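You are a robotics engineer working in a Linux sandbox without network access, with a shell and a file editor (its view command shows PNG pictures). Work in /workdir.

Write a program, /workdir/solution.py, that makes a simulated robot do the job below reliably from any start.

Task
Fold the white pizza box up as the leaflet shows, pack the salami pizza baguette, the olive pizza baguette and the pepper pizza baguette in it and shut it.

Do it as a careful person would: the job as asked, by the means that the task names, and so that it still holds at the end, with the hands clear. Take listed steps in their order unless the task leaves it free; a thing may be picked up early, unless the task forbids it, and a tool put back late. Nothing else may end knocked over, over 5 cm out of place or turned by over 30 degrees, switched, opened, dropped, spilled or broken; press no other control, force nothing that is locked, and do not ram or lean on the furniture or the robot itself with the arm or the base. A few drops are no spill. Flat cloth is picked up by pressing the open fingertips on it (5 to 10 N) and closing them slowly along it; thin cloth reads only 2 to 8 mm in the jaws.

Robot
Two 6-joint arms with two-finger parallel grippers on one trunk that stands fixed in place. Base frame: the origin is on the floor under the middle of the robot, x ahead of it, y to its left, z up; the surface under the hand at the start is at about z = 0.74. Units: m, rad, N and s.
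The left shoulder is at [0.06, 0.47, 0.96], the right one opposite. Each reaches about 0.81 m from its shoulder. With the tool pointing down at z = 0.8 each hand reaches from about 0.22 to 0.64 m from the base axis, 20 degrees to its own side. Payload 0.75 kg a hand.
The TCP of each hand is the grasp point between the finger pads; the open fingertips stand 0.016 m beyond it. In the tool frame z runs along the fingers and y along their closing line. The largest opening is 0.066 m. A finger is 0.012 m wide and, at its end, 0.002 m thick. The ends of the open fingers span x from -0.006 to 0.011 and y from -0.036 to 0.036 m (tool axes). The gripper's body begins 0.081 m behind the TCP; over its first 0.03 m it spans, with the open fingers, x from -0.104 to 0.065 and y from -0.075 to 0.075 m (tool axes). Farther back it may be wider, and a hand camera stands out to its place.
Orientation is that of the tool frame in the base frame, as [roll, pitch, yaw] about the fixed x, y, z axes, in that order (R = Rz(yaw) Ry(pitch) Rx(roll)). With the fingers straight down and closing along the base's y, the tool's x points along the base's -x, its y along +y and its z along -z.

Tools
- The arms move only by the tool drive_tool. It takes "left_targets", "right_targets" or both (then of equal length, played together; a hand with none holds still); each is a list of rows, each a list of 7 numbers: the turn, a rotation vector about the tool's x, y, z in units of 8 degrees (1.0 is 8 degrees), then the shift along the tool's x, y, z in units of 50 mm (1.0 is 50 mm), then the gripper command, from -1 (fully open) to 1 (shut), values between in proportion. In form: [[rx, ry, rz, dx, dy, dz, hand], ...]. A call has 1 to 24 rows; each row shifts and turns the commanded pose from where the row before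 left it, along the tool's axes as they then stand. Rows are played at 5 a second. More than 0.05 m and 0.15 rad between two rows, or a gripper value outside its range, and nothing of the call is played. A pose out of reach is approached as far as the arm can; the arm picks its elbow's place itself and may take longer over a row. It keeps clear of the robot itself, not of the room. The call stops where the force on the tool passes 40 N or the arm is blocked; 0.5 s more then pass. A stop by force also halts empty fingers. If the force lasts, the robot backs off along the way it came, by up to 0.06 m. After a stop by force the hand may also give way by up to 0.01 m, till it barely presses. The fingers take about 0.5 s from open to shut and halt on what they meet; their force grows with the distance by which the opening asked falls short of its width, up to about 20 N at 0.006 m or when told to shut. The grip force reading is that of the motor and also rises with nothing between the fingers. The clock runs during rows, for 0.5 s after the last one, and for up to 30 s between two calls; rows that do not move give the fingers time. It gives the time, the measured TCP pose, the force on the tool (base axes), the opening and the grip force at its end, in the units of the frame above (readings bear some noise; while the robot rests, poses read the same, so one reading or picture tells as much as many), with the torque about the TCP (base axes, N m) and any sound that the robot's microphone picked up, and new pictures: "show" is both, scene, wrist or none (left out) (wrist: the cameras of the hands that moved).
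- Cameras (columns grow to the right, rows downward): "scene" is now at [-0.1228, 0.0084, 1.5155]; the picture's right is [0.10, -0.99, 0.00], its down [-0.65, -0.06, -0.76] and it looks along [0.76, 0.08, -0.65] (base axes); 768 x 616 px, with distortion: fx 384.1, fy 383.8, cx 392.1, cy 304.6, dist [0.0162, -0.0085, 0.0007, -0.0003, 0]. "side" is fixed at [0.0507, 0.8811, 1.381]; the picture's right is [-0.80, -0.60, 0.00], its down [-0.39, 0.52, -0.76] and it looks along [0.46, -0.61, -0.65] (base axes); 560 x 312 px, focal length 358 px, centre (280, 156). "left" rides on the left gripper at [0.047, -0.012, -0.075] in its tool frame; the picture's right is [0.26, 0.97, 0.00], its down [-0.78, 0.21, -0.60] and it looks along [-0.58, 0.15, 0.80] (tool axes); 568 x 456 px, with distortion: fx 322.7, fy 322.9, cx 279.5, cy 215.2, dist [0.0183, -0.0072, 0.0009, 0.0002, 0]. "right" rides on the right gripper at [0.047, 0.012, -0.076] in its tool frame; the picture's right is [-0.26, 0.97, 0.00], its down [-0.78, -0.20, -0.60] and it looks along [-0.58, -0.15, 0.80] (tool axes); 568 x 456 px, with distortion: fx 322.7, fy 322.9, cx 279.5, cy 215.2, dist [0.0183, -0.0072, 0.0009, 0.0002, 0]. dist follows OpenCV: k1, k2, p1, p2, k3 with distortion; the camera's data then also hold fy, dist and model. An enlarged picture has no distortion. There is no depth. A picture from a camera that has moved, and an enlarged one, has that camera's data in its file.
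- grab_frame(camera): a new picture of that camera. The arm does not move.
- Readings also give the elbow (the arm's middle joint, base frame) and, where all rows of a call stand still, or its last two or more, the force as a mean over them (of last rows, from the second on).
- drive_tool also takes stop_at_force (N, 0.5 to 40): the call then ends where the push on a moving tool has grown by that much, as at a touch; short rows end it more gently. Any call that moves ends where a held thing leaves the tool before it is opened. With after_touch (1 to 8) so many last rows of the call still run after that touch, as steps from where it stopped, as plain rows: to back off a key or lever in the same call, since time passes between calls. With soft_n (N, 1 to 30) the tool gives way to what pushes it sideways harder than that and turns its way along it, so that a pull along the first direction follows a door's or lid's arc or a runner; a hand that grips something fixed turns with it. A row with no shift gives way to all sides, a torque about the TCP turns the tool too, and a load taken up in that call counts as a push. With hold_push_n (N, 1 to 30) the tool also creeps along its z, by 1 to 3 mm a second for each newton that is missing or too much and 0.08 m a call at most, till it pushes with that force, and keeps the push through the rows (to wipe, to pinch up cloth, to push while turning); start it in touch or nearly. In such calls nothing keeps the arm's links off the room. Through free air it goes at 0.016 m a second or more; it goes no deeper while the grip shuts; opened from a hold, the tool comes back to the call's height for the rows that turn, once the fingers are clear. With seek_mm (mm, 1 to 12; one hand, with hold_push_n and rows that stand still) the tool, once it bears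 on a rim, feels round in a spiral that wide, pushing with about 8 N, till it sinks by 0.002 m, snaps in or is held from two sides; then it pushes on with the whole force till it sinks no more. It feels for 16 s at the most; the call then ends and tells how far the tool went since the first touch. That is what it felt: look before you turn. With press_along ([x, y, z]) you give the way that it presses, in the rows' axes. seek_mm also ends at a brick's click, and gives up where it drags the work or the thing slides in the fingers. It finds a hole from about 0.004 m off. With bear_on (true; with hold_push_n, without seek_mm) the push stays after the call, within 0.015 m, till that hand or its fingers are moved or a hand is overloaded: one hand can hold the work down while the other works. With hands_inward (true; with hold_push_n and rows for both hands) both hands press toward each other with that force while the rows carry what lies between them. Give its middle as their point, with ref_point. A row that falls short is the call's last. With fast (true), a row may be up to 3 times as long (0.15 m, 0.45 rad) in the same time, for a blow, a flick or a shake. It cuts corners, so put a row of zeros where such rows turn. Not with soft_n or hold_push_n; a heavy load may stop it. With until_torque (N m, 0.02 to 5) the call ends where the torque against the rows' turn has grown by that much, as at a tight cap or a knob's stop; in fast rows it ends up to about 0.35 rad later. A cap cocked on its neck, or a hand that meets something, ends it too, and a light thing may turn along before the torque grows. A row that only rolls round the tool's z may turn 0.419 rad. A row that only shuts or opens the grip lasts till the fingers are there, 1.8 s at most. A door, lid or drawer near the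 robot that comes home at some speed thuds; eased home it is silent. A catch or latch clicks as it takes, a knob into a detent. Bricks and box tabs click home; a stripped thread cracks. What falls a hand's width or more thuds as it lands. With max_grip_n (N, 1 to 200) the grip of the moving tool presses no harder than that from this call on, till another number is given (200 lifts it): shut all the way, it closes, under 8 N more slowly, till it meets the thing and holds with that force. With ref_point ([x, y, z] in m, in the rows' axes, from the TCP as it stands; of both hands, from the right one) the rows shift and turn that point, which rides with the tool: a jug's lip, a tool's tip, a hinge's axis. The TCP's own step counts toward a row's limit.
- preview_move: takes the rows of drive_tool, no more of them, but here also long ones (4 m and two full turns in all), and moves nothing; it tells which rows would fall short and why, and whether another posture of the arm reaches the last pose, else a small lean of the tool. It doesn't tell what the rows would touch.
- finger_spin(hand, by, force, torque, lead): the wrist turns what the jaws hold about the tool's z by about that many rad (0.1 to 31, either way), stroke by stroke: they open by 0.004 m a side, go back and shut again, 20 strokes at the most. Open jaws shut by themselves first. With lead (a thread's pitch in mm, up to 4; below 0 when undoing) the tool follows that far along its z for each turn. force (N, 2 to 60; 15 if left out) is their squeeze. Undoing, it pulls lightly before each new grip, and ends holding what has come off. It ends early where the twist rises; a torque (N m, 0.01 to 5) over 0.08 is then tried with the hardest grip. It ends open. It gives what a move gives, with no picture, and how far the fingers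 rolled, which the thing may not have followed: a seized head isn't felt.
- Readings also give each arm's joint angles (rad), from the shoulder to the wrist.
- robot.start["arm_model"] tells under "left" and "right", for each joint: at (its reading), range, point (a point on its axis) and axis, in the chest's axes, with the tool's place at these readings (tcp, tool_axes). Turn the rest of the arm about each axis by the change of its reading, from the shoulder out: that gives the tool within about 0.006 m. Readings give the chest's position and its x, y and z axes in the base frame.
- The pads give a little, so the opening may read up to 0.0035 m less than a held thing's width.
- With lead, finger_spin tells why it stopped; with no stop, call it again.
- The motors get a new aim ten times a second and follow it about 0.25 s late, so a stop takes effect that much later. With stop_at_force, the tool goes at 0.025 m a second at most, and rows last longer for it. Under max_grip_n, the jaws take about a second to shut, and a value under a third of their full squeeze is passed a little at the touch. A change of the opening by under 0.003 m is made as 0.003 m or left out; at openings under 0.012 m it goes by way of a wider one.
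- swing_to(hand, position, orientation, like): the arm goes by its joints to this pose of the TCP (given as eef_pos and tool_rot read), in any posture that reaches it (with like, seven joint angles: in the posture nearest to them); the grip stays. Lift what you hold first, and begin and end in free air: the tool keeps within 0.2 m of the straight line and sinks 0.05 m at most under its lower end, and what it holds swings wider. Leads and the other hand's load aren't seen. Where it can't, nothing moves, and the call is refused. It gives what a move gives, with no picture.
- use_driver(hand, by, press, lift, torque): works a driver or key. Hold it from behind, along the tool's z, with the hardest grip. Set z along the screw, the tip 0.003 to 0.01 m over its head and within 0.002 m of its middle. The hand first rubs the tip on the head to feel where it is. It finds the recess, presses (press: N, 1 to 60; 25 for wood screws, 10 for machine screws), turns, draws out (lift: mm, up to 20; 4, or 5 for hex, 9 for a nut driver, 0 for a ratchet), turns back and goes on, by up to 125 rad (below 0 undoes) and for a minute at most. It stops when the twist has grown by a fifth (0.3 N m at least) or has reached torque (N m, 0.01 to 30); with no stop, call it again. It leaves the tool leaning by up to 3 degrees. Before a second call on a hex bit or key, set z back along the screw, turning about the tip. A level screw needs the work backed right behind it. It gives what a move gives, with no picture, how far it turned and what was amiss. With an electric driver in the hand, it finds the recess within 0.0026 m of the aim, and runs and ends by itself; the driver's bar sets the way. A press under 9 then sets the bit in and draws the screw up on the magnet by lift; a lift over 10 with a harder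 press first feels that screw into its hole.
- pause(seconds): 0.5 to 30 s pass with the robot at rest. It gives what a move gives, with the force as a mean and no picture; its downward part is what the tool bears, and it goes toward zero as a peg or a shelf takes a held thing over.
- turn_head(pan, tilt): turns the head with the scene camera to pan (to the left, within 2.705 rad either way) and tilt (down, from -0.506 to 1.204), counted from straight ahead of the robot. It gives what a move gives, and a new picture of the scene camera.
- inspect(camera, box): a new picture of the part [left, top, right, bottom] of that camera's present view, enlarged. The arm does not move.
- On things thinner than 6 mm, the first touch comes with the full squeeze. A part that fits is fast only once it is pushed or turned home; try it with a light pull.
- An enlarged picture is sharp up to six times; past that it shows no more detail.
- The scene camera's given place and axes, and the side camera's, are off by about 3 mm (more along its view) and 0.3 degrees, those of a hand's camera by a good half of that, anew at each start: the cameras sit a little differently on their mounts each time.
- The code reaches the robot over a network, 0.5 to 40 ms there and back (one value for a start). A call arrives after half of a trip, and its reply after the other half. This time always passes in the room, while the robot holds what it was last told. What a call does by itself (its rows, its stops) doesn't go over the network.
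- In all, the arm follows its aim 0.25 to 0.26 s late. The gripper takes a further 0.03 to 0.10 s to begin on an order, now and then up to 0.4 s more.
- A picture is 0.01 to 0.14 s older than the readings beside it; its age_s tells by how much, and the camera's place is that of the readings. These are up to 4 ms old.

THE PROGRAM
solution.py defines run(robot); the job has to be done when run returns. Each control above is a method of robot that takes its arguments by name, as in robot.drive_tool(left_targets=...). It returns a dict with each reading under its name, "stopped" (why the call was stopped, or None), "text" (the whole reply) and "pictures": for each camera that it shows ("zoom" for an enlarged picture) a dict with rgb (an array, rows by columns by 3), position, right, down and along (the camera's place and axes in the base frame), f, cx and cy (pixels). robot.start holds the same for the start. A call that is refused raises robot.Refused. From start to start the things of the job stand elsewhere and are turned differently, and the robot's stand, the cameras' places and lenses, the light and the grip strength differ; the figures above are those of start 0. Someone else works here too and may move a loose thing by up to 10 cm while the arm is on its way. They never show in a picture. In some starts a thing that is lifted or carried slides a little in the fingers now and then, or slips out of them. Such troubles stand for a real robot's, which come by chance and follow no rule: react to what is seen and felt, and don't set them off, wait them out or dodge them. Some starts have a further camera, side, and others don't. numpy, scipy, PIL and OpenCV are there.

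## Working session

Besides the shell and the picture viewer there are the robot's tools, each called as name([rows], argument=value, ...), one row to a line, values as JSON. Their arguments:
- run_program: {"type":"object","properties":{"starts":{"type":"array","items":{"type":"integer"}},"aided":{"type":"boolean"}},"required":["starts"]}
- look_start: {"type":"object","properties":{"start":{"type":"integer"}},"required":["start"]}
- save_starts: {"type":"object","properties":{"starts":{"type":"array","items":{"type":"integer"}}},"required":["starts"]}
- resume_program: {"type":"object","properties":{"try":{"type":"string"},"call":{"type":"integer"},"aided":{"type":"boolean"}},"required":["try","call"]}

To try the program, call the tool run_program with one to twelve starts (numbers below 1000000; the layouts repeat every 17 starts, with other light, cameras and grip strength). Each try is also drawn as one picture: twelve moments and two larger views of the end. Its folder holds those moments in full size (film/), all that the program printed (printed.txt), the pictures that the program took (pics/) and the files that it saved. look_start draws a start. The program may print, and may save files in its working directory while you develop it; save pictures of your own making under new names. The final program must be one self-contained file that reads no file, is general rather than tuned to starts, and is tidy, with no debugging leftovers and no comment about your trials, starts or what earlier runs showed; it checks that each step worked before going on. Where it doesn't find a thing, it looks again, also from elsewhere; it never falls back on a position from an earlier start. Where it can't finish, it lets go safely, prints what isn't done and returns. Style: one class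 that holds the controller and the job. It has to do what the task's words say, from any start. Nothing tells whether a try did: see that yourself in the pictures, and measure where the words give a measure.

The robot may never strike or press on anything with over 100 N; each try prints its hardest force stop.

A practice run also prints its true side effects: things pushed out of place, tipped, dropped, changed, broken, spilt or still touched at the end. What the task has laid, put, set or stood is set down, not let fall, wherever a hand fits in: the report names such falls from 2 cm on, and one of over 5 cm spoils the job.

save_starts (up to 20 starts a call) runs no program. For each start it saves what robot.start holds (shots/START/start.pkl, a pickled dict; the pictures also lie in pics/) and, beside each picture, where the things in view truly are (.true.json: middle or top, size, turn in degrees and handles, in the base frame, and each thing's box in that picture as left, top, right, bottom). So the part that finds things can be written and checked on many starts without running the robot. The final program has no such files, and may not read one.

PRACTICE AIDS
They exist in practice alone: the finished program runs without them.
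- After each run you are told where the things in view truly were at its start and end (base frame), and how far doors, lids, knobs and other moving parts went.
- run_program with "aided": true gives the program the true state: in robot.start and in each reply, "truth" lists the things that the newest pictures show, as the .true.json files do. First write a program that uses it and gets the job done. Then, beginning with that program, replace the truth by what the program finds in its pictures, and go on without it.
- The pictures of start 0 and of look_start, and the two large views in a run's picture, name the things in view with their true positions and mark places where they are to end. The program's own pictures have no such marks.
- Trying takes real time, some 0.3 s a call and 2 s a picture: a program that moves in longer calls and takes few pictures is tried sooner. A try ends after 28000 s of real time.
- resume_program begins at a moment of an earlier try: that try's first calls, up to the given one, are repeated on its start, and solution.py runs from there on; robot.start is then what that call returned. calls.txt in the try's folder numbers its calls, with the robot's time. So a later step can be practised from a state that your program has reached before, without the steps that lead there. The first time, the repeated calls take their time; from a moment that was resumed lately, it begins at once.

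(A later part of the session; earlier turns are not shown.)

```bash
cd /workdir && cat src/a_head.py src/b_move.py
```

```text
"""Fold a pizza box as its leaflet shows, pack three baguettes in it and shut it.

One filter holds the box's place, its hinge angles and the errors of the cameras and the arms.
It is fed by fitting the card's edges to pictures. Every step is planned in the box's frame,
checked by a new look and repeated if it has missed.

Box frame: the origin is under the middle of the bottom, X points away from the robot, Y toward
the lid and Z up. A hand pose is (point between the fingertips, orientation, opening) in it.
Lengths are in metres. Angles are in degrees, except for joints and inside the filter.
"""
from contextlib import suppress
from functools import partial
from itertools import product
from types import SimpleNamespace

import cv2
import numpy as np
from scipy.ndimage import gaussian_filter1d, map_coordinates
from scipy.spatial import cKDTree
from scipy.spatial.transform import Rotation


def vec(*values):
    return np.array(values, float)


def unit(v):
    return v / (np.linalg.norm(v, axis=-1, keepdims=True) + 1e-12)


def sind(angle):
    return np.sin(np.radians(angle))


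def cosd(angle):
    return np.cos(np.radians(angle))


def heading(v):
    return np.degrees(np.arctan2(v[1], v[0]))


def rotmat(v):
    return cv2.Rodrigues(np.asarray(v, float))[0]


def rotvec(matrix):
    return Rotation.from_matrix(matrix).as_rotvec()


def Rx(angle):
    return rotmat((np.radians(angle), 0, 0))


def Ry(angle):
    return rotmat((0, np.radians(angle), 0))


def Rz(angle):
    return rotmat((0, 0, np.radians(angle)))


def steps(first, last, size):
    """Even steps of at most this size, without the first value and with the last."""
    return np.linspace(first, last, int(np.ceil(abs(last - first) / size)) + 1)[1:]


def block(*spans, spacing=0.014):
    """Points on the faces of a cuboid."""
    axes = [np.r_[low, steps(low, high, spacing)] for low, high in spans]
    return np.array([p for p in product(*axes) if any(v in span for v, span in zip(p, spans))])


def mirrored(outline):
    return [(-x, y) for x, y in outline[::-1]]


def symmetric(*half):
    return list(half) + mirrored(half)


# The arms.
SHOULDER = {"left": vec(0.06, 0.47, 0.96), "right": vec(0.06, -0.47, 0.96)}
SENSE = {"left": -1, "right": 1}
UPPER_ARM, UPPER_ARM_BEND, FOREARM, HAND = 0.30585, 0.1958, 0.300, 0.1997
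TOOL_AXES = np.array([[0, 0, 1], [0, 1, 0], [-1, 0, 0]], float)
JOINT_RANGE = np.radians([[-170, -100, 14, -172, 6, -172], [170, 69, 170, 172, 124, 172]])
JOINT_GRACE = np.outer((-1, 1), np.radians([0, 1, 0, 0, 2, 12]))
JOINT_EASE = np.radians([[-170, -90, 34, -170, 21, -170], [170, 65.5, 165, 170, 120, 170]])
PARKED = np.radians([-28, -14, 104, 0, 90, 0])
OPEN = 0.066
TIP = vec(0.002, 0, 0.016)
DOWN = np.diag([-1.0, 1, -1])
JAWS_X, JAWS_X_FLIPPED = Rz(-90) @ DOWN, Rz(90) @ DOWN
LEVEL = Ry(-90) @ JAWS_X
FINGER = block((-0.008, 0.008), (0, 0.02), (-0.09, -0.04))
FINGER = np.vstack([FINGER, block((-0.006, 0.006), (0, 0.004), (-0.028, 0))])
HAND_BODY = {name: np.vstack([
    block((-0.035, 0.035), (-0.075, 0.075), (-0.111, -0.081)),
    block((-0.032, 0.032), (-0.03, 0.03), (-0.22, -0.111)),
    block((-0.104, -0.06), (-0.022, 0.022), (-0.125, -0.085)),
    block((-0.07, -0.03), (-0.015, 0.015), (-0.15, -0.115)),
    block((0.035, 0.065), (sense * 0.012 - 0.013, sense * 0.012 + 0.013), (-0.095, -0.068)),
]) - TIP for name, sense in SENSE.items()}
JOINT_STRIDE = np.radians([4, 4, 6, 8, 7, 8])

# The room: the middle of the arms' workspace, and heights over the table.
WORKSPACE = vec(0.48, 0.2, 0.74, 0)
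PLATFORM_FRONT, PLATFORM_HEIGHT, CLUTTER_HEIGHT = 0.16, 0.093, 0.12

# The food. A shape is half its length, half its width and its corners' radius.
SAUCE, SAUCE_HEIGHT, TRAY, TRAY_FLOOR = (0.069, 0.021, 0.018), 0.02, (0.125, 0.1, 0.01), 0.004
SLOTS = {"salami": 0.055, "olive": -0.018, "pepper": -0.056}
LIFT, HOLD_DOWN = 0.08, vec(0, 0, -0.003)


def arm_frames(name, q):
    """The fingertip point, the tool's axes, and the axis and origin of each joint."""
    sense, q = SENSE[name], np.degrees(q)
    turret = Rz(sense * q[0])
    elbow = SHOULDER[name] + UPPER_ARM * (turret @ Ry(q[1] + np.degrees(UPPER_ARM_BEND) - 90))[:, 0]
    forearm = turret @ Ry(q[1] + q[2] - 90)
    wrist = elbow + FOREARM * forearm[:, 0]
    rolled = forearm @ Rx(sense * q[3])
    tool = rolled @ Ry(q[4]) @ Rx(sense * q[5]) @ TOOL_AXES
    axes = [vec(0, 0, sense), turret[:, 1], turret[:, 1],
            sense * forearm[:, 0], rolled[:, 1], sense * tool[:, 2]]
    origins = [SHOULDER[name]] * 2 + [elbow] + [wrist] * 3
    return wrist + tool @ (TIP + (0, 0, HAND)), tool, np.array(axes), np.array(origins)


def arm_joints(name, point, tool):
    """The joint angles for a fingertip point and the tool's axes; a straight arm if too far."""
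    sense = SENSE[name]
    wrist = point - tool @ (TIP + (0, 0, HAND)) - SHOULDER[name]
    span = min(np.linalg.norm(wrist), UPPER_ARM + FOREARM - 1e-6)
    rise = np.arctan2(wrist[2], np.hypot(*wrist[:2]))
    upper = rise + np.arccos((UPPER_ARM**2 + span**2 - FOREARM**2) / (2 * UPPER_ARM * span))
    fore = rise - np.arccos((FOREARM**2 + span**2 - UPPER_ARM**2) / (2 * FOREARM * span))
    m = (Rz(heading(wrist)) @ rotmat((0, -fore, 0))).T @ tool @ TOOL_AXES.T
    return vec(sense * np.radians(heading(wrist)), np.pi / 2 - upper - UPPER_ARM_BEND,
               upper - fore + UPPER_ARM_BEND, sense * np.arctan2(m[1, 0], -m[2, 0]),
               np.arccos(np.clip(m[0, 0], -1, 1)), sense * np.arctan2(m[0, 1], m[0, 2]))


def within(q, limits):
    return bool(((q >= limits[0]) & (q <= limits[1])).all())


def by_finger(side, point, tool, opening, back=0.0):
    """The pose that puts one finger's inner face at a point, this far back from its end."""
    return point - tool @ vec(0, side * opening / 2, -back), tool, opening


def moved(pose, offset):
    return (pose[0] + offset, *pose[1:])


def joint_lag(q, way):
    """How far the soft joints stay behind their aim, by weight and by friction."""
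    out = UPPER_ARM * np.sin(q[1] + UPPER_ARM_BEND) + FOREARM * np.sin(q[1] + q[2]) - 0.42
    weight = vec(0, -1.2 - 2.5 * out, -0.5 - 0.5 * out, 0, 0.05, 0)
    return np.radians(weight + way * vec(0.15, 1.05 + 2.2 * out, 0.48, 0.2, 0.25, 0.15))


# The blank, drawn flat. Each panel has a parent, a point on its hinge, its axis and an outline.
CARD, WALL = 0.003, 0.0495
SIDE = [(0.1065, -0.1045), (0.156, -0.1045), (0.156, 0.1045), (0.1065, 0.1045)]
FRONT_EAR = [(0.11, -0.164), (0.1445, -0.164), (0.1545, -0.1445), (0.1545, -0.1033), (0.11, -0.1033)]
BACK_EAR = [(0.11, 0.1033), (0.1545, 0.1033), (0.1545, 0.14), (0.1445, 0.1595), (0.11, 0.1595)]
WING = [(0.1015, 0.1625), (0.11, 0.164), (0.121, 0.172), (0.131, 0.184), (0.1433, 0.206),
        (0.1433, 0.3365), (0.1015, 0.352)]
PANELS = {
    "bottom": (None, None, None, symmetric((0.1065, -0.1065), (0.1065, 0.1065))),
    "near side": ("bottom", (-0.1065, 0), (0, 1), mirrored(SIDE)),
    "far side": ("bottom", (0.1065, 0), (0, -1), SIDE),
    "near back ear": ("near side", (0, 0.1033), (1, 0), mirrored(BACK_EAR)),
    "far back ear": ("far side", (0, 0.1033), (1, 0), BACK_EAR),
    "near front ear": ("near side", (0, -0.1033), (-1, 0), mirrored(FRONT_EAR)),
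    "far front ear": ("far side", (0, -0.1033), (-1, 0), FRONT_EAR),
    "front wall": ("bottom", (0, -0.1065), (-1, 0), symmetric((0.108, -0.1567), (0.108, -0.1065))),
    "wall top": ("front wall", (0, -0.1557), (-1, 0), symmetric((0.1035, -0.1626), (0.1035, -0.1557))),
    "inner wall": ("wall top", (0, -0.1626), (-1, 0), symmetric(
        (0.043, -0.2105), (0.045, -0.2135), (0.077, -0.2135), (0.079, -0.2105), (0.101, -0.2105),
        (0.1035, -0.1626))),
    "back wall": ("bottom", (0, 0.1065), (1, 0), symmetric((0.107, 0.1065), (0.107, 0.1559))),
    "lid": ("back wall", (0, 0.1559), (1, 0), symmetric((0.103, 0.1559), (0.103, 0.359))),
    "near wing": ("lid", (-0.1015, 0), (0, 1), mirrored(WING)),
    "far wing": ("lid", (0.1015, 0), (0, -1), WING),
    "flap": ("lid", (0, 0.3575), (1, 0), symmetric((0.0965, 0.3575), (0.086, 0.3995))),
}
NAMES = list(PANELS)
SIDES = {"far": 1, "near": -1}
ROLL = {"far": (0, 52), "near": (-13, 44)}
TRIES = 4


def draw_blank():
    """A map of the flat blank, one cell a millimetre, that holds the number of each panel."""
    cells = np.full((700, 400), -1, np.int16)
    for number, (*_, outline) in enumerate(PANELS.values()):
        corners = np.round((np.array(outline) + (0.2, 0.25)) * 16000).astype(np.int32)
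        cv2.fillPoly(cells, [corners], number, shift=4)
    return cells


BLANK = draw_blank()


def panel_at(points):
    cell = np.clip((points[..., :2] + (0.2005, 0.2505)) * 1000, 0, (399, 699)).astype(int)
    return BLANK[cell[..., 1], cell[..., 0]]


def sample_rims():
    """Points along every panel's outline: place, outward way, panel, and whether it is cut."""
    rows = []
    for number, (*_, outline) in enumerate(PANELS.values()):
        for a, b in zip(np.array(outline), np.roll(outline, -1, 0)):
            count, along = int(np.linalg.norm(b - a) / 0.006), unit(b - a)
            rows += [(*(a + (b - a) * (k + 0.5) / count), 0, along[1], -along[0], 0, number)
                     for k in range(count)]
    rows = np.array(rows)
    point, out = rows[:, :3], rows[:, 3:6]
    return point, out, rows[:, 6].astype(int), panel_at(point + 0.0015 * out) < 0


def carried_by(hinge):
    """The panels that turn with this one."""
    return [hinge] + [n for child in NAMES if PANELS[child][0] == hinge for n in carried_by(child)]


def panel_frames(angles):
    """For hinge angles by name: how each panel is turned and shifted from the flat drawing."""
    frames = {"bottom": (np.eye(3), vec(0, 0, CARD / 2))}
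    for name, (parent, pivot, axis, _) in list(PANELS.items())[1:]:
        turn, shift = frames[parent]
        turned = turn @ rotmat(vec(*axis, 0) * np.radians(angles[name]))
        frames[name] = turned, shift + (turn - turned) @ vec(*pivot, 0)
    return frames


RIM_POINT, RIM_OUT, RIM_PANEL, RIM_CUT = sample_rims()
FACE_POINT = np.array(list(product(np.arange(-0.15, 0.16, 0.012), np.arange(-0.21, 0.4, 0.012), [0])))
FACE_POINT = FACE_POINT[panel_at(FACE_POINT) >= 0]
CARD_POINT, CARD_PANEL = np.vstack([FACE_POINT, RIM_POINT]), np.r_[panel_at(FACE_POINT), RIM_PANEL]
CARRIES = np.array([[name in carried_by(hinge) for hinge in NAMES[1:]] for name in NAMES])

# The filter's state. JITTER is the error of one picture alone, and BOX is x, y, z and yaw. An arm
# has six joint offsets, a shift of its base, and the shift and the turn of its camera's mount.
JITTER, HEAD, BOX, ANGLES = np.arange(6), np.arange(6, 12), np.arange(12, 16), np.arange(16, 30)
ARM = {"left": np.arange(30, 45), "right": np.arange(45, 60)}
HINGE = dict(zip(NAMES[1:], ANGLES))
ARM_DOUBT = np.r_[np.radians([1.3, 0.6, 0.6, 4, 2, 2.2]), 0.008, 0.004, 0.003, [0.0018] * 3, [0.002] * 3]
FIRST_DOUBT = np.r_[[1] * 6, 0.002, 0.002, 0.004, [0.004] * 3, 1, 1, 0.001, 1, [0.002] * 14,
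                    ARM_DOUBT, ARM_DOUBT]


def project(picture, camera, points):
    """The pixels of points, for a camera given as its place and axes."""
    seen = (points - camera[0]) @ camera[1]
    depth = np.maximum(seen[..., 2], 1e-3)
    x, y = seen[..., 0] / depth, seen[..., 1] / depth
    if picture.get("dist") is not None:
        k1, k2, p1, p2, k3 = picture["dist"]
        r = np.minimum(x * x + y * y, 2)
        gain = 1 + r * (k1 + r * (k2 + r * k3))
        x, y = (x * gain + 2 * p1 * x * y + p2 * (r + 2 * x * x),
                y * gain + 2 * p2 * x * y + p1 * (r + 2 * y * y))
    return np.stack([picture["cx"] + picture["f"] * x,
                     picture["cy"] + picture.get("fy", picture["f"]) * y], -1)


def sample(image, pixels, outside=0.0):
    return map_coordinates(image, [pixels[..., 1], pixels[..., 0]], order=1, cval=outside)


def disc(radius):
    return cv2.getStructuringElement(cv2.MORPH_ELLIPSE, (2 * int(radius) + 1,) * 2)


def outside(points, shape):
    """How far points lie outside a rounded rectangle; below 0 inside."""
    past = np.abs(points) - shape[:2] + shape[2]
    return np.linalg.norm(np.maximum(past, 0), axis=-1) + np.minimum(past.max(-1), 0) - shape[2]


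class BoxPacker:
    """The controller and the job. A step that misses raises RuntimeError and is tried anew."""

    def __init__(self, robot):
        self.robot, self.reading, self.heard = robot, robot.start, ""
        self.state = np.zeros(len(FIRST_DOUBT))
        self.state[BOX] = WORKSPACE
        self.doubt = np.diag(FIRST_DOUBT**2)
        self.unseen, self.resting = set(), np.zeros(len(HINGE))
        self.random = np.random.default_rng(0)
        self.edge, self.free = 0.25, (1.0, -1.0)
        self.tray = None
        self.tray_moved = vec(0, 0, 0)
        self.scene, self.surveyed = robot.start["pictures"]["scene"], False
        self.left, self.right = self.arms = [SimpleNamespace(name=name) for name in SHOULDER]
        for arm in self.arms:
            self.take_over(arm)
            arm.opening, arm.adrift = OPEN, True

    # ---- Driving the arms ----

    def call(self, control, **arguments):
        try:
            reply = getattr(self.robot, control)(**arguments)
        except self.robot.Refused as refusal:
            for arm in self.arms:
                arm.adrift = True
            raise RuntimeError(f"{control} was refused: {refusal}") from refusal
        if "left_eef_pos" in reply:
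            self.reading = reply
        self.heard += "".join(line for line in reply["text"].split("\n") if "heard" in line)
        return reply

    def wait(self, seconds):
        for _ in range(seconds // 10):
            self.call("pause", seconds=10)

    def read(self, arm, name):
        return self.reading[f"{arm.name}_{name}"]

    def width(self, arm):
        return self.read(arm, "grip_width")

    def joints(self, arm):
        tool = Rotation.from_euler("xyz", self.read(arm, "tool_rot")).as_matrix()
        return arm_joints(arm.name, self.read(arm, "eef_pos") + tool @ TIP, tool)

    def take_over(self, arm):
        """Go on from the measured pose, which is the commanded one after a stop."""
        arm.aim = arm.sent = arm.farthest = self.joints(arm)
        arm.way, arm.trim, arm.lead = np.zeros((3, 6))
        arm.adrift = False

    def regain(self, arm):
        """Make the commanded pose known again after the arm has given way by itself."""
        if arm.adrift:
            asked = self.joints(arm)
            self.call("swing_to", hand=arm.name, position=list(self.read(arm, "eef_pos")),
                      orientation=list(self.read(arm, "tool_rot")),
                      like=list(self.read(arm, "joint angles")))
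            self.take_over(arm)
            arm.sent, arm.lead = asked, asked - arm.aim

    def hand(self, arm, q=None):
        """The pose at which the arm is aimed, or the one that it has at these joint readings."""
        errors = self.state[ARM[arm.name]]
        point, tool = arm_frames(arm.name, (arm.aim if q is None else q) + errors[:6])[:2]
        return self.to_box(point + errors[6:9]), self.box_frame()[1].T @ tool, arm.opening

    def solve(self, arm, point, tool):
        errors = self.state[ARM[arm.name]]
        point, tool = self.to_room(point) - errors[6:9], self.box_frame()[1] @ tool
        return arm_joints(arm.name, point, tool) - errors[:6]

    def reaches(self, arm, point, tool):
        return within(self.solve(arm, point, tool)[1:3], JOINT_EASE[:, 1:3])

    def leaning(self, arm, point, tool):
        """The tool's axes, leaned toward the shoulder as far as the reach asks."""
        away = point - self.to_box(SHOULDER[arm.name])
        tools = [rotmat(unit(vec(away[1], -away[0], 0)) * np.radians(angle)) @ tool for angle in range(55)]
        return next((tool for tool in tools if self.reaches(arm, point, tool)), tools[-1])

    def facing(self, arm, point, least):
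        """The axes of a tool with level fingertips that leans toward its side, easy on the joints."""
        away = heading(point - self.to_box(SHOULDER[arm.name]))
        tools = (Rz(away + SENSE[arm.name] * turn) @ Ry(-lean) @ DOWN
                 for lean in range(least, 55) for turn in range(0, 50, 3))
        easy = (tool for tool in tools if within(self.solve(arm, point, tool), JOINT_EASE))
        return next(easy, Rz(away) @ Ry(-55) @ DOWN)

    def backed(self, arm, pose, distance):
        """A pose drawn back along its fingers by this distance, or as far as the arm reaches."""
        poses = (moved(pose, -back * pose[1][:, 2]) for back in np.linspace(distance, 0, 12))
        return next((p for p in poses if within(self.solve(arm, *p[:2]), JOINT_RANGE)), pose)

    def rows_to(self, arm, q, opening, leading):
        """The rows that bring the arm to these joint angles, led by what the joints will lag."""
        q = np.clip(q, *JOINT_RANGE)
        change = q - arm.farthest
        if leading:
            turned = (change * arm.way <= 0) & (np.abs(change) > 0.001)
            arm.way = np.where(turned, np.sign(change), arm.way)
            arm.lead = joint_lag(q, arm.way) + arm.trim
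        arm.farthest = np.where((change * arm.way > 0) | (not leading), q, arm.farthest)
        (start, first), (end, last) = (arm_frames(arm.name, x)[:2] for x in (arm.sent, q + arm.lead))
        shift, turn = end - start - (last - first) @ TIP, rotvec(first.T @ last)
        count = int(max(np.linalg.norm(shift) / 0.049, np.linalg.norm(turn) / 0.148)) + 1
        arm.aim, arm.sent, arm.opening = q, q + arm.lead, opening
        return [np.r_[turn / count / np.radians(8), shift @ first @ rotmat(turn * k / count) / count / 0.05,
                      np.clip(1 - 2 * opening / OPEN, -1, 1)].tolist() for k in range(count)]

    def play(self, arms, courses, may_stop=False, **options):
        """Drive each arm through its (joints, opening) targets. Returns whether all were played."""
        for arm, course in zip(arms, courses):
            if not all(within(q, JOINT_RANGE + JOINT_GRACE) for q, _ in course):
                raise RuntimeError(f"the {arm.name} arm doesn't reach")
        pressing = "hold_push_n" in options
        if pressing:
            options["press_along"] = (-arm_frames(arms[0].name, arms[0].sent)[1][2]).tolist()
            arms[0].adrift = True
        rows = []
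        for targets in zip(*courses):
            new = [self.rows_to(arm, *target, not pressing) for arm, target in zip(arms, targets)]
            count = max(map(len, new))
            rows += zip(*(part + [[0.0] * 6 + part[-1][6:]] * (count - len(part)) for part in new))
        for first in range(0, len(rows), 24):
            parts = zip(arms, zip(*rows[first:first + 24]))
            targets = {f"{arm.name}_targets": list(part) for arm, part in parts}
            reply = self.call("drive_tool", **targets, **options)
            if reply["stopped"] or "out of reach" in reply["text"]:
                for arm in arms:
                    self.take_over(arm)
                    arm.adrift = True
                if may_stop:
                    return False
                raise RuntimeError(f"the arm was stopped: {reply['stopped'] or 'out of reach'}")
        return True

    def follow(self, arm, poses, stride=0.025, **options):
        """Move the hand through these poses on straight ways."""
        course = []
        for start, end in zip([self.hand(arm)] + poses, poses):
            shift, turn = end[0] - start[0], rotvec(start[1].T @ end[1])
            count = max(1, np.linalg.norm(shift) / stride, np.linalg.norm(turn) / 0.096)
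            course += [(self.solve(arm, start[0] + share * shift, start[1] @ rotmat(share * turn)),
                        start[2] + share * (end[2] - start[2])) for share in steps(0, 1, 1 / count)]
        return self.play([arm], [course], **options)

    def shift(self, arm, offset, **options):
        return self.follow(arm, [moved(self.hand(arm), offset)], **options)

    def set_jaws(self, arm, openings, **options):
        return self.play([arm], [[(arm.aim, opening) for opening in openings]], **options)

    def arrive(self, arm, pose):
        """Glide to a pose through free air, and trim the joints until the readings agree."""
        start = self.hand(arm)[0]
        self.follow(arm, [moved(pose, share * 0.015 * unit(start - pose[0])) for share in (1, 0.4, 0.12, 0)
                          if share * 0.015 <= np.linalg.norm(start - pose[0])])
        for _ in range(3):
            point, tool, _ = self.hand(arm, self.joints(arm))
            if np.linalg.norm(point - pose[0]) < 0.0015 and np.linalg.norm(rotvec(tool.T @ pose[1])) < 0.01:
                break
            miss = arm.aim - self.joints(arm)
            miss[np.abs(miss) < 0.0012] = 0
            friction = joint_lag(arm.aim, 1) - joint_lag(arm.aim, 0)
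            change = np.where(miss * arm.way < 0, -0.3 * np.sign(miss) * friction, 0.9 * miss)
            arm.trim = np.clip(arm.trim + change, -0.025, 0.025)
            arm.way, arm.farthest = np.where(miss != 0, np.sign(miss), arm.way), arm.aim
            self.set_jaws(arm, [arm.opening])

    def press_down(self, arm, force, **options):
        self.set_jaws(arm, [arm.opening] * 10, hold_push_n=force, **options)

    def drag(self, arm, offset, force):
        """Slide what lies under the fingertips, make up for what the arm trails, and lift off."""
        self.press_down(arm, force)
        goal = self.hand(arm, self.joints(arm))[0] + offset @ self.box_frame()[1]
        for _ in range(3):
            miss = (goal - self.hand(arm, self.joints(arm))[0]) * (1, 1, 0)
            if np.linalg.norm(miss) > 0.002:
                self.shift(arm, miss, stride=0.007, hold_push_n=force)
        self.lift_off(arm)

    def lift_off(self, arm):
        self.regain(arm)
        self.shift(arm, (0, 0, 0.06))

    def carry(self, place, arms, poses, shares=None, **options):
        """Slide the box to a place (x, y). Each hand has one pose, or one for each share of the way."""
        start = self.state[BOX].copy()
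        change = vec(*place, start[2], 0) - start
        if shares is None:
            shares = steps(0, 1, 0.008 / max(0.016, np.hypot(*change[:2]), 0.23 * abs(change[3])))
        courses = [[] for _ in arms]
        for number, share in enumerate(shares):
            self.state[BOX] = start + share * change
            for arm, course, pose in zip(arms, courses, poses):
                point, tool, opening = pose[number] if isinstance(pose, list) else pose
                course.append((self.solve(arm, point, tool), opening))
        self.state[BOX] = start
        self.play(arms, courses, **options)
        self.state[BOX] = start + change

    def body(self, arm, q, opening):
        """Points on the fingers, the hand and the forearm."""
        errors = self.state[ARM[arm.name]]
        point, tool, _, origins = arm_frames(arm.name, q + errors[:6])
        finger = FINGER + (0, opening / 2, 0)
        hand = point + np.vstack([finger, finger * (1, -1, 1), HAND_BODY[arm.name]]) @ tool.T
        forearm = np.linspace(origins[2], origins[3], 16)[:, None] + 0.032 * np.vstack([np.eye(3), -np.eye(3)])
        return np.vstack([hand, forearm.reshape(-1, 3)]) + errors[6:9]

    def room_gap(self, points):
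        """How far points stay from the platform, the table, the tray and the things beside them."""
        x, y, z = (points - (0, 0, self.state[BOX[2]])).T
        (right, left), front = self.free, self.edge - x
        solids = [(x - PLATFORM_FRONT, z - PLATFORM_HEIGHT), (front, z), (front, z - 0.025, y - right),
                  (front, z - CLUTTER_HEIGHT, np.minimum(y - right + 0.25, left - 0.01 - y))]
        return min(np.max(gaps, 0).min() for gaps in solids)

    def gaps(self, arm, targets):
        """How far the arm stays from everything else at each of these (joints, opening) targets."""
        other = self.left if arm is self.right else self.right
        near = cKDTree(np.vstack([self.card_points(), self.body(other, other.aim, other.opening)]))
        bodies = (self.body(arm, *target) for target in targets)
        return np.array([min(near.query(body, distance_upper_bound=0.05)[0].min(), self.room_gap(body))
                         for body in bodies])

    def travel(self, arm, goal, opening, least=0.008):
        """Take the arm to these joint angles by the clearest of several routes."""
        self.regain(arm)
        arm.trim, routes = np.zeros(6), [[goal]]
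        for lift in np.radians([6, 14, 26, 40]):
            up = vec(0, -lift, 0, 0, 0, 0)
            routes += [[arm.aim + up, goal + up, goal], [arm.aim + up, PARKED, goal + up, goal]]
        best = np.inf
        for route in routes:
            joints = [a + share * (b - a) for a, b in zip([arm.aim] + route, route)
                      for share in steps(0, 1, 1 / max(1, np.linalg.norm((b - a) / JOINT_STRIDE)))]
            if 0.1 * len(joints) < best and all(within(q, JOINT_RANGE) for q in joints):
                course = list(zip(joints, np.linspace(arm.opening, opening, len(joints) + 1)[1:]))
                gaps = self.gaps(arm, course)
                cost = 0.1 * len(course) + (np.maximum(0.045 - gaps, 0)**2).sum() / 0.012**2
                if cost < best and gaps[2:-2].min(initial=1) > least:
                    best, chosen = cost, course
        if best == np.inf:
            raise RuntimeError(f"the {arm.name} arm finds no free way")
        self.play([arm], [chosen])

    def park(self, arm):
        if np.abs(arm.aim - PARKED).max() > 0.1:
            self.travel(arm, PARKED, max(arm.opening, 0.03), least=0)

    def approach(self, arm, pose, hover=None):
        """Travel to a pose near the card, look from there, and glide in if the box still stands."""
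        hover = hover or self.backed(arm, pose, 0.055)
        self.travel(arm, self.solve(arm, *hover[:2]), hover[2])
        before = self.to_room(pose[0])
        self.look(arm)
        if np.linalg.norm(self.to_room(pose[0]) - before) > 0.02:
            raise RuntimeError("the box has moved")
        self.follow(arm, [hover])
        self.arrive(arm, pose)

    def check_place(self, arm, slack, trouble):
        if np.linalg.norm(self.hand(arm, self.joints(arm))[0] - self.hand(arm)[0]) > slack:
            raise RuntimeError(trouble)

    def pinch(self, arm):
        """Shut the jaws on the card, anew if they halt before it lies flat between them."""
        for _ in range(3):
            if self.width(arm) > 0.0035:
                self.set_jaws(arm, [0.022, 0.013, 0, 0, 0])
        self.check_pinch(arm)

    def holds(self, arm):
        return 0.0009 < self.width(arm) < 0.007

    def check_pinch(self, arm):
        if not self.holds(arm):
            raise RuntimeError(f"the {arm.name} hand doesn't hold the card")

    def let_go(self, arm, opening=0.026, back=0.06):
        self.set_jaws(arm, [opening] * 3, max_grip_n=200)
        self.follow(arm, [self.backed(arm, self.hand(arm), back)])

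    def clear_view(self, arm, angles):
        """Park an arm and see where the hinges stand that it has moved."""
        self.expect(angles)
        self.park(arm)
        self.look()
```

```bash
cd /workdir && cat src/c_see.py
```

```text
    # ---- The box as the filter has it ----

    def box_frame(self, state=None):
        place = (self.state if state is None else state)[BOX]
        return place[:3], rotmat((0, 0, place[3]))

    def angles(self, state=None):
        return dict(zip(HINGE, np.degrees((self.state if state is None else state)[ANGLES])))

    def angle(self, hinge):
        return self.angles()[hinge]

    def to_room(self, point):
        origin, turn = self.box_frame()
        return origin + np.asarray(point) @ turn.T

    def to_box(self, point):
        origin, turn = self.box_frame()
        return (point - origin) @ turn

    def room_frames(self, state):
        """The turns and shifts of all panels, from the flat drawing to the room."""
        origin, turn = self.box_frame(state)
        turns, shifts = map(np.array, zip(*panel_frames(self.angles(state)).values()))
        return turn @ turns, origin + shifts @ turn.T

    def card_points(self, without=()):
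        turns, shifts = self.room_frames(self.state)
        points = np.einsum("nij,nj->ni", turns[CARD_PANEL], CARD_POINT) + shifts[CARD_PANEL]
        return points[~np.isin(CARD_PANEL, [NAMES.index(name) for name in without])]

    def forget(self, indices, doubt):
        self.doubt[indices, :] = self.doubt[:, indices] = 0
        self.doubt[indices, indices] = np.square(doubt)

    def expect(self, angles):
        """Note where hinges should stand now; the next look searches for them."""
        for hinge, angle in angles.items():
            self.state[HINGE[hinge]] = np.radians(angle)
        self.unseen.update(angles)

    # ---- Seeing ----

    def make_view(self, picture, arm=None):
        """A picture with its white balanced on the card, and what stuff it shows where."""
        rgb = cv2.GaussianBlur(picture["rgb"].astype("f4"), (0, 0), 0.7) + 4
        bright = rgb[rgb[..., 2] >= np.percentile(rgb[..., 2], 94)]
        rgb /= np.median(bright, 0)
        red, green, blue = rgb.transpose(2, 0, 1)
        dark = cv2.morphologyEx((rgb.max(2) < 0.36).astype("u1"), cv2.MORPH_OPEN, disc(4))
        axes = np.array([picture["right"], picture["down"], picture["along"]]).T
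        view = SimpleNamespace(
            picture=picture, arm=arm, rgb=rgb, level=np.log(blue), maps={},
            card=((red < 1.52 * blue) & (blue > 0.3)).astype("f4"),
            wood=((red > 1.5 * blue) & (red < 1.65 * green) & (red > 0.35)).astype("f4"),
            sauce=np.clip(np.log(red / green) / 0.6 - 0.6, 0, 1),
            hidden=cv2.dilate(dark, disc(2)).astype("f4"),
            place=np.array(picture["position"]), axes=Rotation.from_matrix(axes).as_matrix())
        if arm:
            view.q = self.joints(arm)
            point, tool = arm_frames(arm.name, view.q)[:2]
            view.place, view.axes = (view.place - point) @ tool, tool.T @ view.axes
        return view

    def camera(self, view, state):
        """The camera's true place and axes, and the twist of it that each state entry causes."""
        linear, angular = np.zeros((2, len(state), 3))
        if view.arm:
            mine = ARM[view.arm.name]
            q = view.q + state[mine[:6]] + state[JITTER]
            point, tool, joint_axes, origins = arm_frames(view.arm.name, q)
            base, mount = state[mine[6:9]], mine[9:]
            place, axes = point + base + tool @ view.place, tool @ view.axes
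            for joints in (mine[:6], JITTER):
                linear[joints], angular[joints] = np.cross(origins + base, joint_axes), joint_axes
            linear[mine[6:9]], mounts = np.eye(3), [mount]
        else:
            place, axes, mounts = view.place, view.axes, [HEAD, JITTER]
        for mount in mounts:
            place, axes = place + axes @ state[mount[:3]], axes @ rotmat(state[mount[3:]])
            linear[mount[:3]] = angular[mount[3:]] = axes.T
            linear[mount[3:]] = np.cross(place, axes.T)
        return place, axes, np.hstack([linear, angular])

    def visible_edges(self, view, state):
        """The rim points at which white card should end in the picture, and the way across."""
        camera = self.camera(view, state)
        turns, shifts = self.room_frames(state)
        point = np.einsum("nij,nj->ni", turns[RIM_PANEL], RIM_POINT) + shifts[RIM_PANEL]
        out, face = np.einsum("nij,nj->ni", turns[RIM_PANEL], RIM_OUT), turns[RIM_PANEL, :, 2]
        ray = unit(point - camera[0])
        facing, cut_facing = -(face * ray).sum(1), -(out * ray).sum(1)
        face = face * np.sign(facing)[:, None]
        point = point + face * CARD / 2
        beyond = unit(out * np.abs(facing)[:, None] - face * cut_facing[:, None])
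        rays = (np.vstack([point, point + 0.006 * beyond]) - camera[0]) @ turns
        eye = np.einsum("pi,pij->pj", camera[0] - shifts, turns)[:, None]
        share = -eye[..., 2] / (rays[..., 2] + 1e-12)
        met = (panel_at(eye + share[..., None] * rays) == np.arange(len(NAMES))[:, None]) & (share > 0)
        first, behind = np.split(np.where(met, share, 9).min(0), 2)
        depth = (point - camera[0]) @ camera[1][:, 2]
        shown = (depth > 0.03) & ((1 - first) * depth < 0.005) & ((1 - behind) * depth < 0.008)
        shown &= RIM_CUT & (cut_facing > 0.2) | (behind == 9) & (np.abs(facing) > 0.12)
        point, beyond, along = point[shown], beyond[shown], np.cross(out, face)[shown]
        pixel, ahead, past = (project(view.picture, camera, point + 1e-4 * d) for d in (0, along, beyond))
        across = unit(ahead - pixel)[:, ::-1] * (1, -1)
        across *= np.sign((across * (past - pixel)).sum(1))[:, None]
        return SimpleNamespace(point=point, pixel=pixel, across=across, panel=RIM_PANEL[shown],
                               camera=camera, turns=turns, shifts=shifts)

    def evidence(self, view, pixel, across, slack):
        """For each edge point: 1 if the picture has such an edge within the slack, below 0 if not."""
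        if slack not in view.maps:
            dx, dy = (cv2.Sobel(view.level, -1, *order, scale=1 / 8) for order in ((1, 0), (0, 1)))
            size, maps = np.hypot(dx, dy), []
            grid = np.dstack(np.meshgrid(*map(np.arange, size.shape[::-1]))).astype("f4")
            inner = grid + 2.5 * np.dstack([dx, dy]) / (size[..., None] + 1e-9)
            strength = np.clip(size / 0.06 - 0.4, 0, 1) * cv2.remap(view.card, inner, None, 0)
            for way in np.arange(16) * np.pi / 8:
                aligned = -(dx * np.cos(way) + dy * np.sin(way)) > 0.88 * size
                found = cv2.dilate(strength * aligned * (1 - view.hidden), disc(slack))
                found = cv2.GaussianBlur(found, (0, 0), 0.4 * slack)
                maps.append(np.pad(found - 0.45 * (1 - view.hidden), 1))
            view.maps[slack] = np.array(maps)
        maps = view.maps[slack]
        way = np.round(np.arctan2(across[..., 1], across[..., 0]) * 8 / np.pi).astype(int) % 16
        cell = np.clip(pixel + 1.5, 0, (maps.shape[2] - 1, maps.shape[1] - 1)).astype(int)
        return maps[way, cell[..., 1], cell[..., 0]] / 0.55

    def likeliest(self, view, states, slack, costs=0):
        edges = (self.visible_edges(view, state) for state in states)
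        scores = [self.evidence(view, e.pixel, e.across, slack).sum() for e in edges]
        return states[np.argmax(np.array(scores) - costs)]

    def search_place(self, view, state, reach, swing, size):
        """Slide and turn the whole box over a grid and return the state that suits best."""
        edges = self.visible_edges(view, state)
        thin = max(1, int(size / 0.003))
        points, across = edges.point[::thin] - state[BOX[:3]], edges.across[::thin]
        grid = np.r_[-reach, steps(-reach, reach, size)]
        slides = np.array(list(product(grid, grid, [0])))
        slack = max(2, round(0.6 * size * view.picture["f"]))
        best = -np.inf
        for yaw in np.r_[-swing, steps(-swing, swing, 220 * size)]:
            moved = state[BOX[:3]] + slides[:, None] + points @ Rz(yaw).T
            pixels = project(view.picture, edges.camera, moved)
            scores = self.evidence(view, pixels, across @ Rz(-yaw)[:2, :2].T, slack).sum(1)
            if scores.max() > best:
                best, change = scores.max(), np.r_[slides[scores.argmax()], np.radians(yaw)]
        state = state.copy()
        state[BOX] += change
        return state

    def search_angles(self, view, state, expected):
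        """Swing each freshly moved hinge through its range, also with its child held level."""
        hinges = [hinge for hinge in HINGE if hinge in self.unseen]
        pairs = [(PANELS[hinge][0], hinge) for hinge in hinges[::-1] if PANELS[hinge][0] in hinges]
        for hinge, child in [(hinge, None) for hinge in hinges] + pairs * 2:
            for first, second in [(hinge, child)] + [(child, None)] * bool(child):
                size = 1.5 if "lid" in carried_by(first) and not second else 4
                options = np.radians(np.arange(-3, 125, size))
                states = np.tile(state, (len(options), 1))
                states[:, HINGE[first]] = options
                if second:
                    states[:, HINGE[second]] += state[HINGE[first]] - options
                away = np.abs(states - expected)[:, ANGLES].sum(1)
                state = self.likeliest(view, np.vstack([state, states]), 3,
                                       np.r_[np.abs(state - expected)[ANGLES].sum(), away] * 3)
        return state

    def refine(self, view, state, prior, radii):
        """Pull the edges onto the picture's. Returns the state, its doubt and the share that fits."""
        sure = np.linalg.inv(self.doubt)
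        for radius in radii:
            edges = self.visible_edges(view, state)
            offsets = np.arange(-radius - 3, radius + 3.1, 0.5)
            pixels = edges.pixel[:, None] + edges.across[:, None] * offsets[:, None]
            level, free = sample(view.level, pixels), sample(view.hidden, pixels, 1) < 0.5
            drop = (level[:, 4:-8] - level[:, 8:-4]) * (sample(view.card, pixels[:, :-12]) > 0.5)
            drop *= free[:, :-12] & free[:, 12:]
            peak = (np.minimum(drop, 0.2 + 0.2 * drop) * (1 - 0.4 * (offsets[6:-6] / radius)**2)).argmax(1)
            light = np.exp(level)
            fall = np.maximum(light[:, :-1] - light[:, 1:], 0)**2
            fall *= np.abs(offsets[1:] - 0.25 - offsets[6 + peak, None]) < 2.5
            miss = fall @ (offsets[1:] - 0.25) / (fall.sum(1) + 1e-12)
            found = drop[np.arange(len(peak)), peak] > 0.09
            weight = found / (1 + (miss / max(0.8, radius / 3))**2)**2
            jacobian = self.edge_jacobian(view, state, edges, edges.pixel, edges.across)
            total = sure + jacobian.T @ (jacobian * weight[:, None])
            state = state + np.linalg.solve(total, jacobian.T @ (weight * miss) - sure @ (state - prior))
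        fits = (found & (np.abs(miss) < 1.5))[free.all(1)]
        return state, np.linalg.inv(total), fits.sum() / max(len(fits), 40)

    def edge_jacobian(self, view, state, edges, pixel, across):
        """How many pixels each edge point moves across its edge with each entry of the state."""
        place, axes, camera_twists = edges.camera
        seen = (edges.point - place) @ axes
        slope = np.c_[across, -(across * seen[:, :2]).sum(1) / seen[:, 2]]
        slope = slope @ axes.T * view.picture["f"] / seen[:, 2:]
        lever = np.c_[slope, np.cross(edges.point, slope)]
        jacobian = -lever @ camera_twists.T
        jacobian[:, BOX[:3]] = slope
        jacobian[:, BOX[3]] = np.cross(edges.point - state[BOX[:3]], slope)[:, 2]
        for number, (_, pivot, axis, _) in list(enumerate(PANELS.values()))[1:]:
            axis = edges.turns[number] @ vec(*axis, 0)
            pivot = edges.turns[number] @ vec(*pivot, 0) + edges.shifts[number]
            moved = lever @ np.r_[np.cross(pivot, axis), axis]
            jacobian[:, ANGLES[number - 1]] = moved * CARRIES[edges.panel, number - 1]
        return jacobian

    def fit_box(self, view, reach, least):
        """Find the box and its hinges in a view of the scene camera. Returns whether it fits."""
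        self.state[JITTER] = 0
        self.forget(JITTER, [0.0003] * 3 + [0.0002] * 3)
        self.forget(BOX[[0, 1, 3]], (0.02, 0.02, 0.1))
        loose = {name for hinge in self.unseen for name in carried_by(hinge)}
        loose = np.array([hinge in loose for hinge in HINGE])
        self.forget(ANGLES, np.where(loose, 0.2, 0.05))
        state = self.state.copy()
        state[ANGLES] = np.where(loose, state[ANGLES], self.resting)
        if reach > 0.03:
            state = self.search_place(view, state, reach, 36, max(0.008, reach / 24))
        state = self.search_place(view, state, 0.021, 6, 0.003)
        starts = [state] + [self.search_angles(view, state, self.state)] * bool(self.unseen)
        fits = [self.refine(view, start, start, (9, 6, 4, 3, 2, 2)) for start in starts]
        state, doubt, share = fits[-1] if fits[-1][2] > fits[0][2] + 0.015 else fits[0]
        if share > least:
            self.state, self.doubt, self.unseen = state, doubt, set()
            self.resting = np.where(loose | (doubt[ANGLES, ANGLES] < 0.02**2), state[ANGLES], self.resting)
        return share > least

    def fit_hand(self, view):
        """Learn an arm's errors from how its camera sees the box. Returns whether it fits."""
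        self.state[JITTER] = 0
        self.forget(JITTER, np.radians([0.06, 0.08, 0.08, 0.25, 0.25, 0.25]))
        spread = np.linalg.cholesky(self.doubt + 1e-14 * np.eye(len(self.state)))
        state = self.state
        for count, scale, slack in ((300, 1, 14), (100, 0.4, 8)):
            guesses = state + scale * self.random.standard_normal((count, len(state))) @ spread.T
            state = self.likeliest(view, np.vstack([state, guesses]), slack)
        state, doubt, share = self.refine(view, state, self.state, (18, 12, 8, 5, 3, 2, 2))
        if share > 0.7:
            self.state, self.doubt = state, doubt
        return share > 0.7

    def zoom_on(self, points, margin):
        """An enlarged view from the scene camera that holds these points of the room."""
        scene = self.scene
        camera = np.array(scene["position"]), np.array([scene["right"], scene["down"], scene["along"]]).T
        corners = margin * np.array(list(product((-1, 1), (-1, 1), [0])))
        pixels = project(scene, camera, (points[:, None] + corners).reshape(-1, 3))
        box = np.clip([pixels.min(0), pixels.max(0)], 0, scene["rgb"].shape[1::-1]).astype(int)
        reply = self.call("inspect", camera="scene", box=box.ravel().tolist())
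        return self.make_view(reply["pictures"]["zoom"])

    def hand_view(self, arm):
        return self.make_view(self.call("grab_frame", camera=arm.name)["pictures"][arm.name], arm)

    def look(self, arm=None):
        """See where the box is, near its last place or farther off, and check an arm against it."""
        if not any(self.fit_box(self.zoom_on(self.card_points(), reach + 0.03), reach, least)
                   for reach, least in ((0.02, 0.75), (0.13, 0.55))):
            raise RuntimeError("the box can't be made out")
        if arm:
            self.fit_hand(self.hand_view(arm))

    def find_box(self):
        """Search the whole table for the box, with the head turned other ways if need be."""
        for pan, tilt in ((0.2, 0.9), (0.55, 0.9), (-0.15, 0.9), (0.2, 0.7)):
            self.scene = self.call("turn_head", pan=pan, tilt=tilt)["pictures"]["scene"]
            if self.fit_box(self.zoom_on(self.card_points(), 0.25), 0.25, 0.6):
                return self.look()
        raise RuntimeError("the box is not to be found")

    def from_above(self, view, image, xs, ys, height):
        """An image of the view redrawn on a level grid: rows follow x and columns y."""
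        points = np.stack(np.meshgrid(xs, ys, [self.state[BOX[2]] + height], indexing="ij"), -1)
        pixels = project(view.picture, self.camera(view, self.state), points[:, :, 0])
        return cv2.remap(image, pixels.astype("f4"), None, cv2.INTER_LINEAR)

    def measure_table(self, view):
        """Find the table's near edge, and how far the table is free past both ends of the blank."""
        xs, ys = np.arange(0.2, 0.7, 0.002), self.state[BOX[1]] + np.arange(-0.5, 0.7, 0.002)
        red = self.from_above(view, view.rgb[..., 0].copy(), xs, ys, 0) + 1e-3
        wood = self.from_above(view, view.wood, xs, ys, 0) > 0.5
        cells = np.stack(np.meshgrid(xs, ys, [0], indexing="ij"), -1)[:, :, 0]
        blank = cv2.dilate((panel_at(self.to_box(cells)) >= 0).astype("u1"), disc(6)) > 0
        rise = gaussian_filter1d(np.log(red), 1, 0, order=1)
        rise = (np.minimum(rise, 0.1) * (np.roll(wood, -4, 0) & ~blank)).sum(1) / (~blank).sum(1)
        rise[xs > self.state[BOX[0]] - 0.05] = 0
        peaks = (rise > 0.5 * rise.max()) & (rise >= np.roll(rise, 1)) & (rise >= np.roll(rise, -1))
        self.edge = xs[peaks][-1]
        taken = ~(wood | blank) & (xs[:, None] > self.edge + 0.012) & (xs[:, None] < self.edge + 0.28)
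        blocked, middle = taken.sum(0) > 8, self.to_room((0, 0.1, 0))[1]
        self.free = (max(ys[blocked & (ys < middle)], default=ys[0]),
                     min(ys[blocked & (ys > middle)], default=ys[-1]))


    def outlines(self, view, image, shape, middle, reach, yaws, height, cell=0.002):
        """Where the image is bright just inside a shape and dark outside: (score, point, yaw), best first."""
        grid = np.arange(-reach - shape[0], reach + shape[0], cell)
        top = self.from_above(view, image, middle[0] + grid, middle[1] + grid, height)
        span = np.arange(-round(1.3 * shape[0] / cell), round(1.3 * shape[0] / cell) + 1) * cell
        local, scores = np.stack(np.meshgrid(span, span, indexing="ij"), -1), []
        for yaw in yaws:
            distance = outside(local @ Rz(yaw)[:2, :2], shape)
            inner, outer = (np.exp(-((distance - at) / 0.003)**2) for at in (-0.003, 0.005))
            scores.append(cv2.filter2D(top, -1, (inner / inner.sum() - outer / outer.sum()).astype("f4")))
        best, near = np.max(scores, 0), np.abs(grid) <= reach
        peaks = np.argwhere((best >= cv2.dilate(best, disc(0.03 / cell))) & near & near[:, None])
        found = [(best[i, j], vec(middle[0] + grid[i], middle[1] + grid[j], self.state[BOX[2]]),
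                  yaws[np.argmax([score[i, j] for score in scores])]) for i, j in peaks]
        return sorted(found, key=lambda match: -match[0])

    def find_food(self):
        """The baguettes by kind as (point, yaw), and the tray under or beside them."""
        middle = vec(0.5, (self.free[0] + self.state[BOX[1]]) / 2 - 0.04, self.state[BOX[2]])
        view, food = self.zoom_on(middle + np.outer((-1, 1), (0, 0.12, 0)), 0.24), {}
        matches = self.outlines(view, view.sauce, SAUCE, middle, 0.32, np.arange(0, 180, 4), SAUCE_HEIGHT)
        for score, point, yaw in matches:
            spots = np.array(list(product(np.arange(-0.055, 0.055, 0.001), np.arange(-0.012, 0.012, 0.001),
                                          [SAUCE_HEIGHT])))
            pixels = project(view.picture, self.camera(view, self.state), point + spots @ Rz(yaw).T)
            red, green, blue = (sample(view.rgb[..., k], pixels) for k in range(3))
            cheese = np.mean((green > 1.3 * blue) & (red < 1.4 * green))
            toppings = {"salami": np.mean(red > 2 * green) / 0.4,
                        "olive": np.mean(red < 0.35 * np.percentile(red, 80)) / 0.08,
                        "pepper": np.mean((green > red) & (green > 1.3 * blue)) / 0.06}
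            if score > 0.2 and cheese > 0.1:
                food.setdefault(max(toppings, key=toppings.get), (point, yaw))
        around = self.tray[0] if self.tray else vec(0.5, self.free[0] - 0.1)
        score, *tray = self.outlines(view, 1 - view.wood, TRAY, around, 0.14, np.arange(-40, 41, 2), 0.01)[0]
        self.tray = tray if score > 0.3 else None
        if self.tray:
            self.free = tray[0][1] + np.abs(Rz(tray[1])[1, :2]) @ TRAY[:2], self.free[1]
        return food
```

```bash
cd /workdir && cat lg.py && cat fl.sh && ls runs/066_start42 && cat runs/066_start42/printed.txt | head -30 && grep -n "lock_front\|raise_front" runs/066_start42/log.txt | head -20
```

```text
import sys,re
run=sys.argv[1];a=int(sys.argv[2]) if len(sys.argv)>2 else 0;b=int(sys.argv[3]) if len(sys.argv)>3 else 9999;mode=sys.argv[4] if len(sys.argv)>4 else 'a'
L=[l.rstrip() for l in open('runs/%s/log.txt'%run)];prev=None;out=[]
for l in L:
    m=re.match(r' *(\d+) +(\d+) (.*)',l)
    if not m: out.append(l);continue
    n=int(m[1]);t=m[3].strip()
    if not a<=n<=b: continue
    if mode=='s' and not re.match(r'==|--|MISS|text|CHECK|LOOK.*(!!|FAIL)|HAND.*FAIL|back_off|[a-z_]*(side|ear|front|lid|wing|flap|tray|blank|pack|arrange)\b',t): continue
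    if mode=='m' and t[0]=='.': continue
    t=re.sub(r'\s+',' ',t).replace('[ ','[').replace('. ',' ').replace('.]',']').replace(' ]',']')
    if t.startswith('HAND'): t=t.split(' joints')[0]
    t=re.sub(r' \(\d+\.\ds\)','',t)
    if mode!='v' and re.match(r' [lr] 1 at',t) and out and re.match(r'\d+  [lr] 1 at',out[-1]): out.pop()
    out.append('%d %s'%(n,t[:250]))
print('\n'.join(out))
#!/bin/bash
# fl.sh run from to : moves with film truth on one line
python3 lg.py $1 $2 $3 a | sed 's/film true box//; s/ NS[0-9]* FS.*IW[0-9]*//; s/ NB[0-9]* .*IW[0-9]*//' | grep -v "HAND" | cut -c1-${4:-105} | awk '{ if ($2=="l"||$2=="r"||$2=="LOOK") printf "\n%s", $0; else printf " | %s", $0 }' | cut -c1-${5:-165}; echo
calls.txt
ck_232.8_0.3119_-0.6034.pkl
ck_413.6_0.3114_-0.6060.pkl
ck_414.6_0.3112_-0.6060.pkl
ck_642.7_0.3102_-0.6044.pkl
ck_75.5_0.3100_-0.6042.pkl
film
film.png
log.txt
pics
printed.txt
rec.pkl
solution.py
Trying to lock the front wall: the arm was stopped: stopped in row 3 (right hand): the force on the tool passed its limit at 40 N (the readings are from after the stop); the commanded pose is now the measured one.
Trying to lock the front wall: the arm was stopped: stopped in row 4 (right hand): the force on the tool passed its limit at 40 N (the readings are from after the stop); the commanded pose is now the measured one.
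Trying to lock the front wall: the arm was stopped: stopped in row 4 (right hand): the force on the tool passed its limit at 40 N (the readings are from after the stop); the commanded pose is now the measured one.
Stopped: could not lock the front wall. Not done: lock the front wall, raise the lid, fold the wings and the flap in, let go of the box, pack the salami baguette, pack the olive baguette, pack the pepper baguette, put the tray back, shut the lid.
267: 250   643  lock_front
269: 250   643   raise_front
334: 314   758  lock_front
336: 314   758   raise_front
362: 335   791  MISS the arm was stopped: stopped in row 3 (right hand): the force on the tool passed its limit at 40 N (the readings are from after the stop); the commanded pose is now the measured one < play < play < follow < raise_front < lock_front
373: 346   810  lock_front
393: 362   842   raise_front
417: 381   875  MISS the arm was stopped: stopped in row 4 (right hand): the force on the tool passed its limit at 40 N (the readings are from after the stop); the commanded pose is now the measured one < play < play < follow < raise_front < lock_front
428: 392   895  lock_front
448: 408   925   raise_front
472: 427   956  MISS the arm was stopped: stopped in row 4 (right hand): the force on the tool passed its limit at 40 N (the readings are from after the stop); the commanded pose is now the measured one < play < play < follow < raise_front < lock_front
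```

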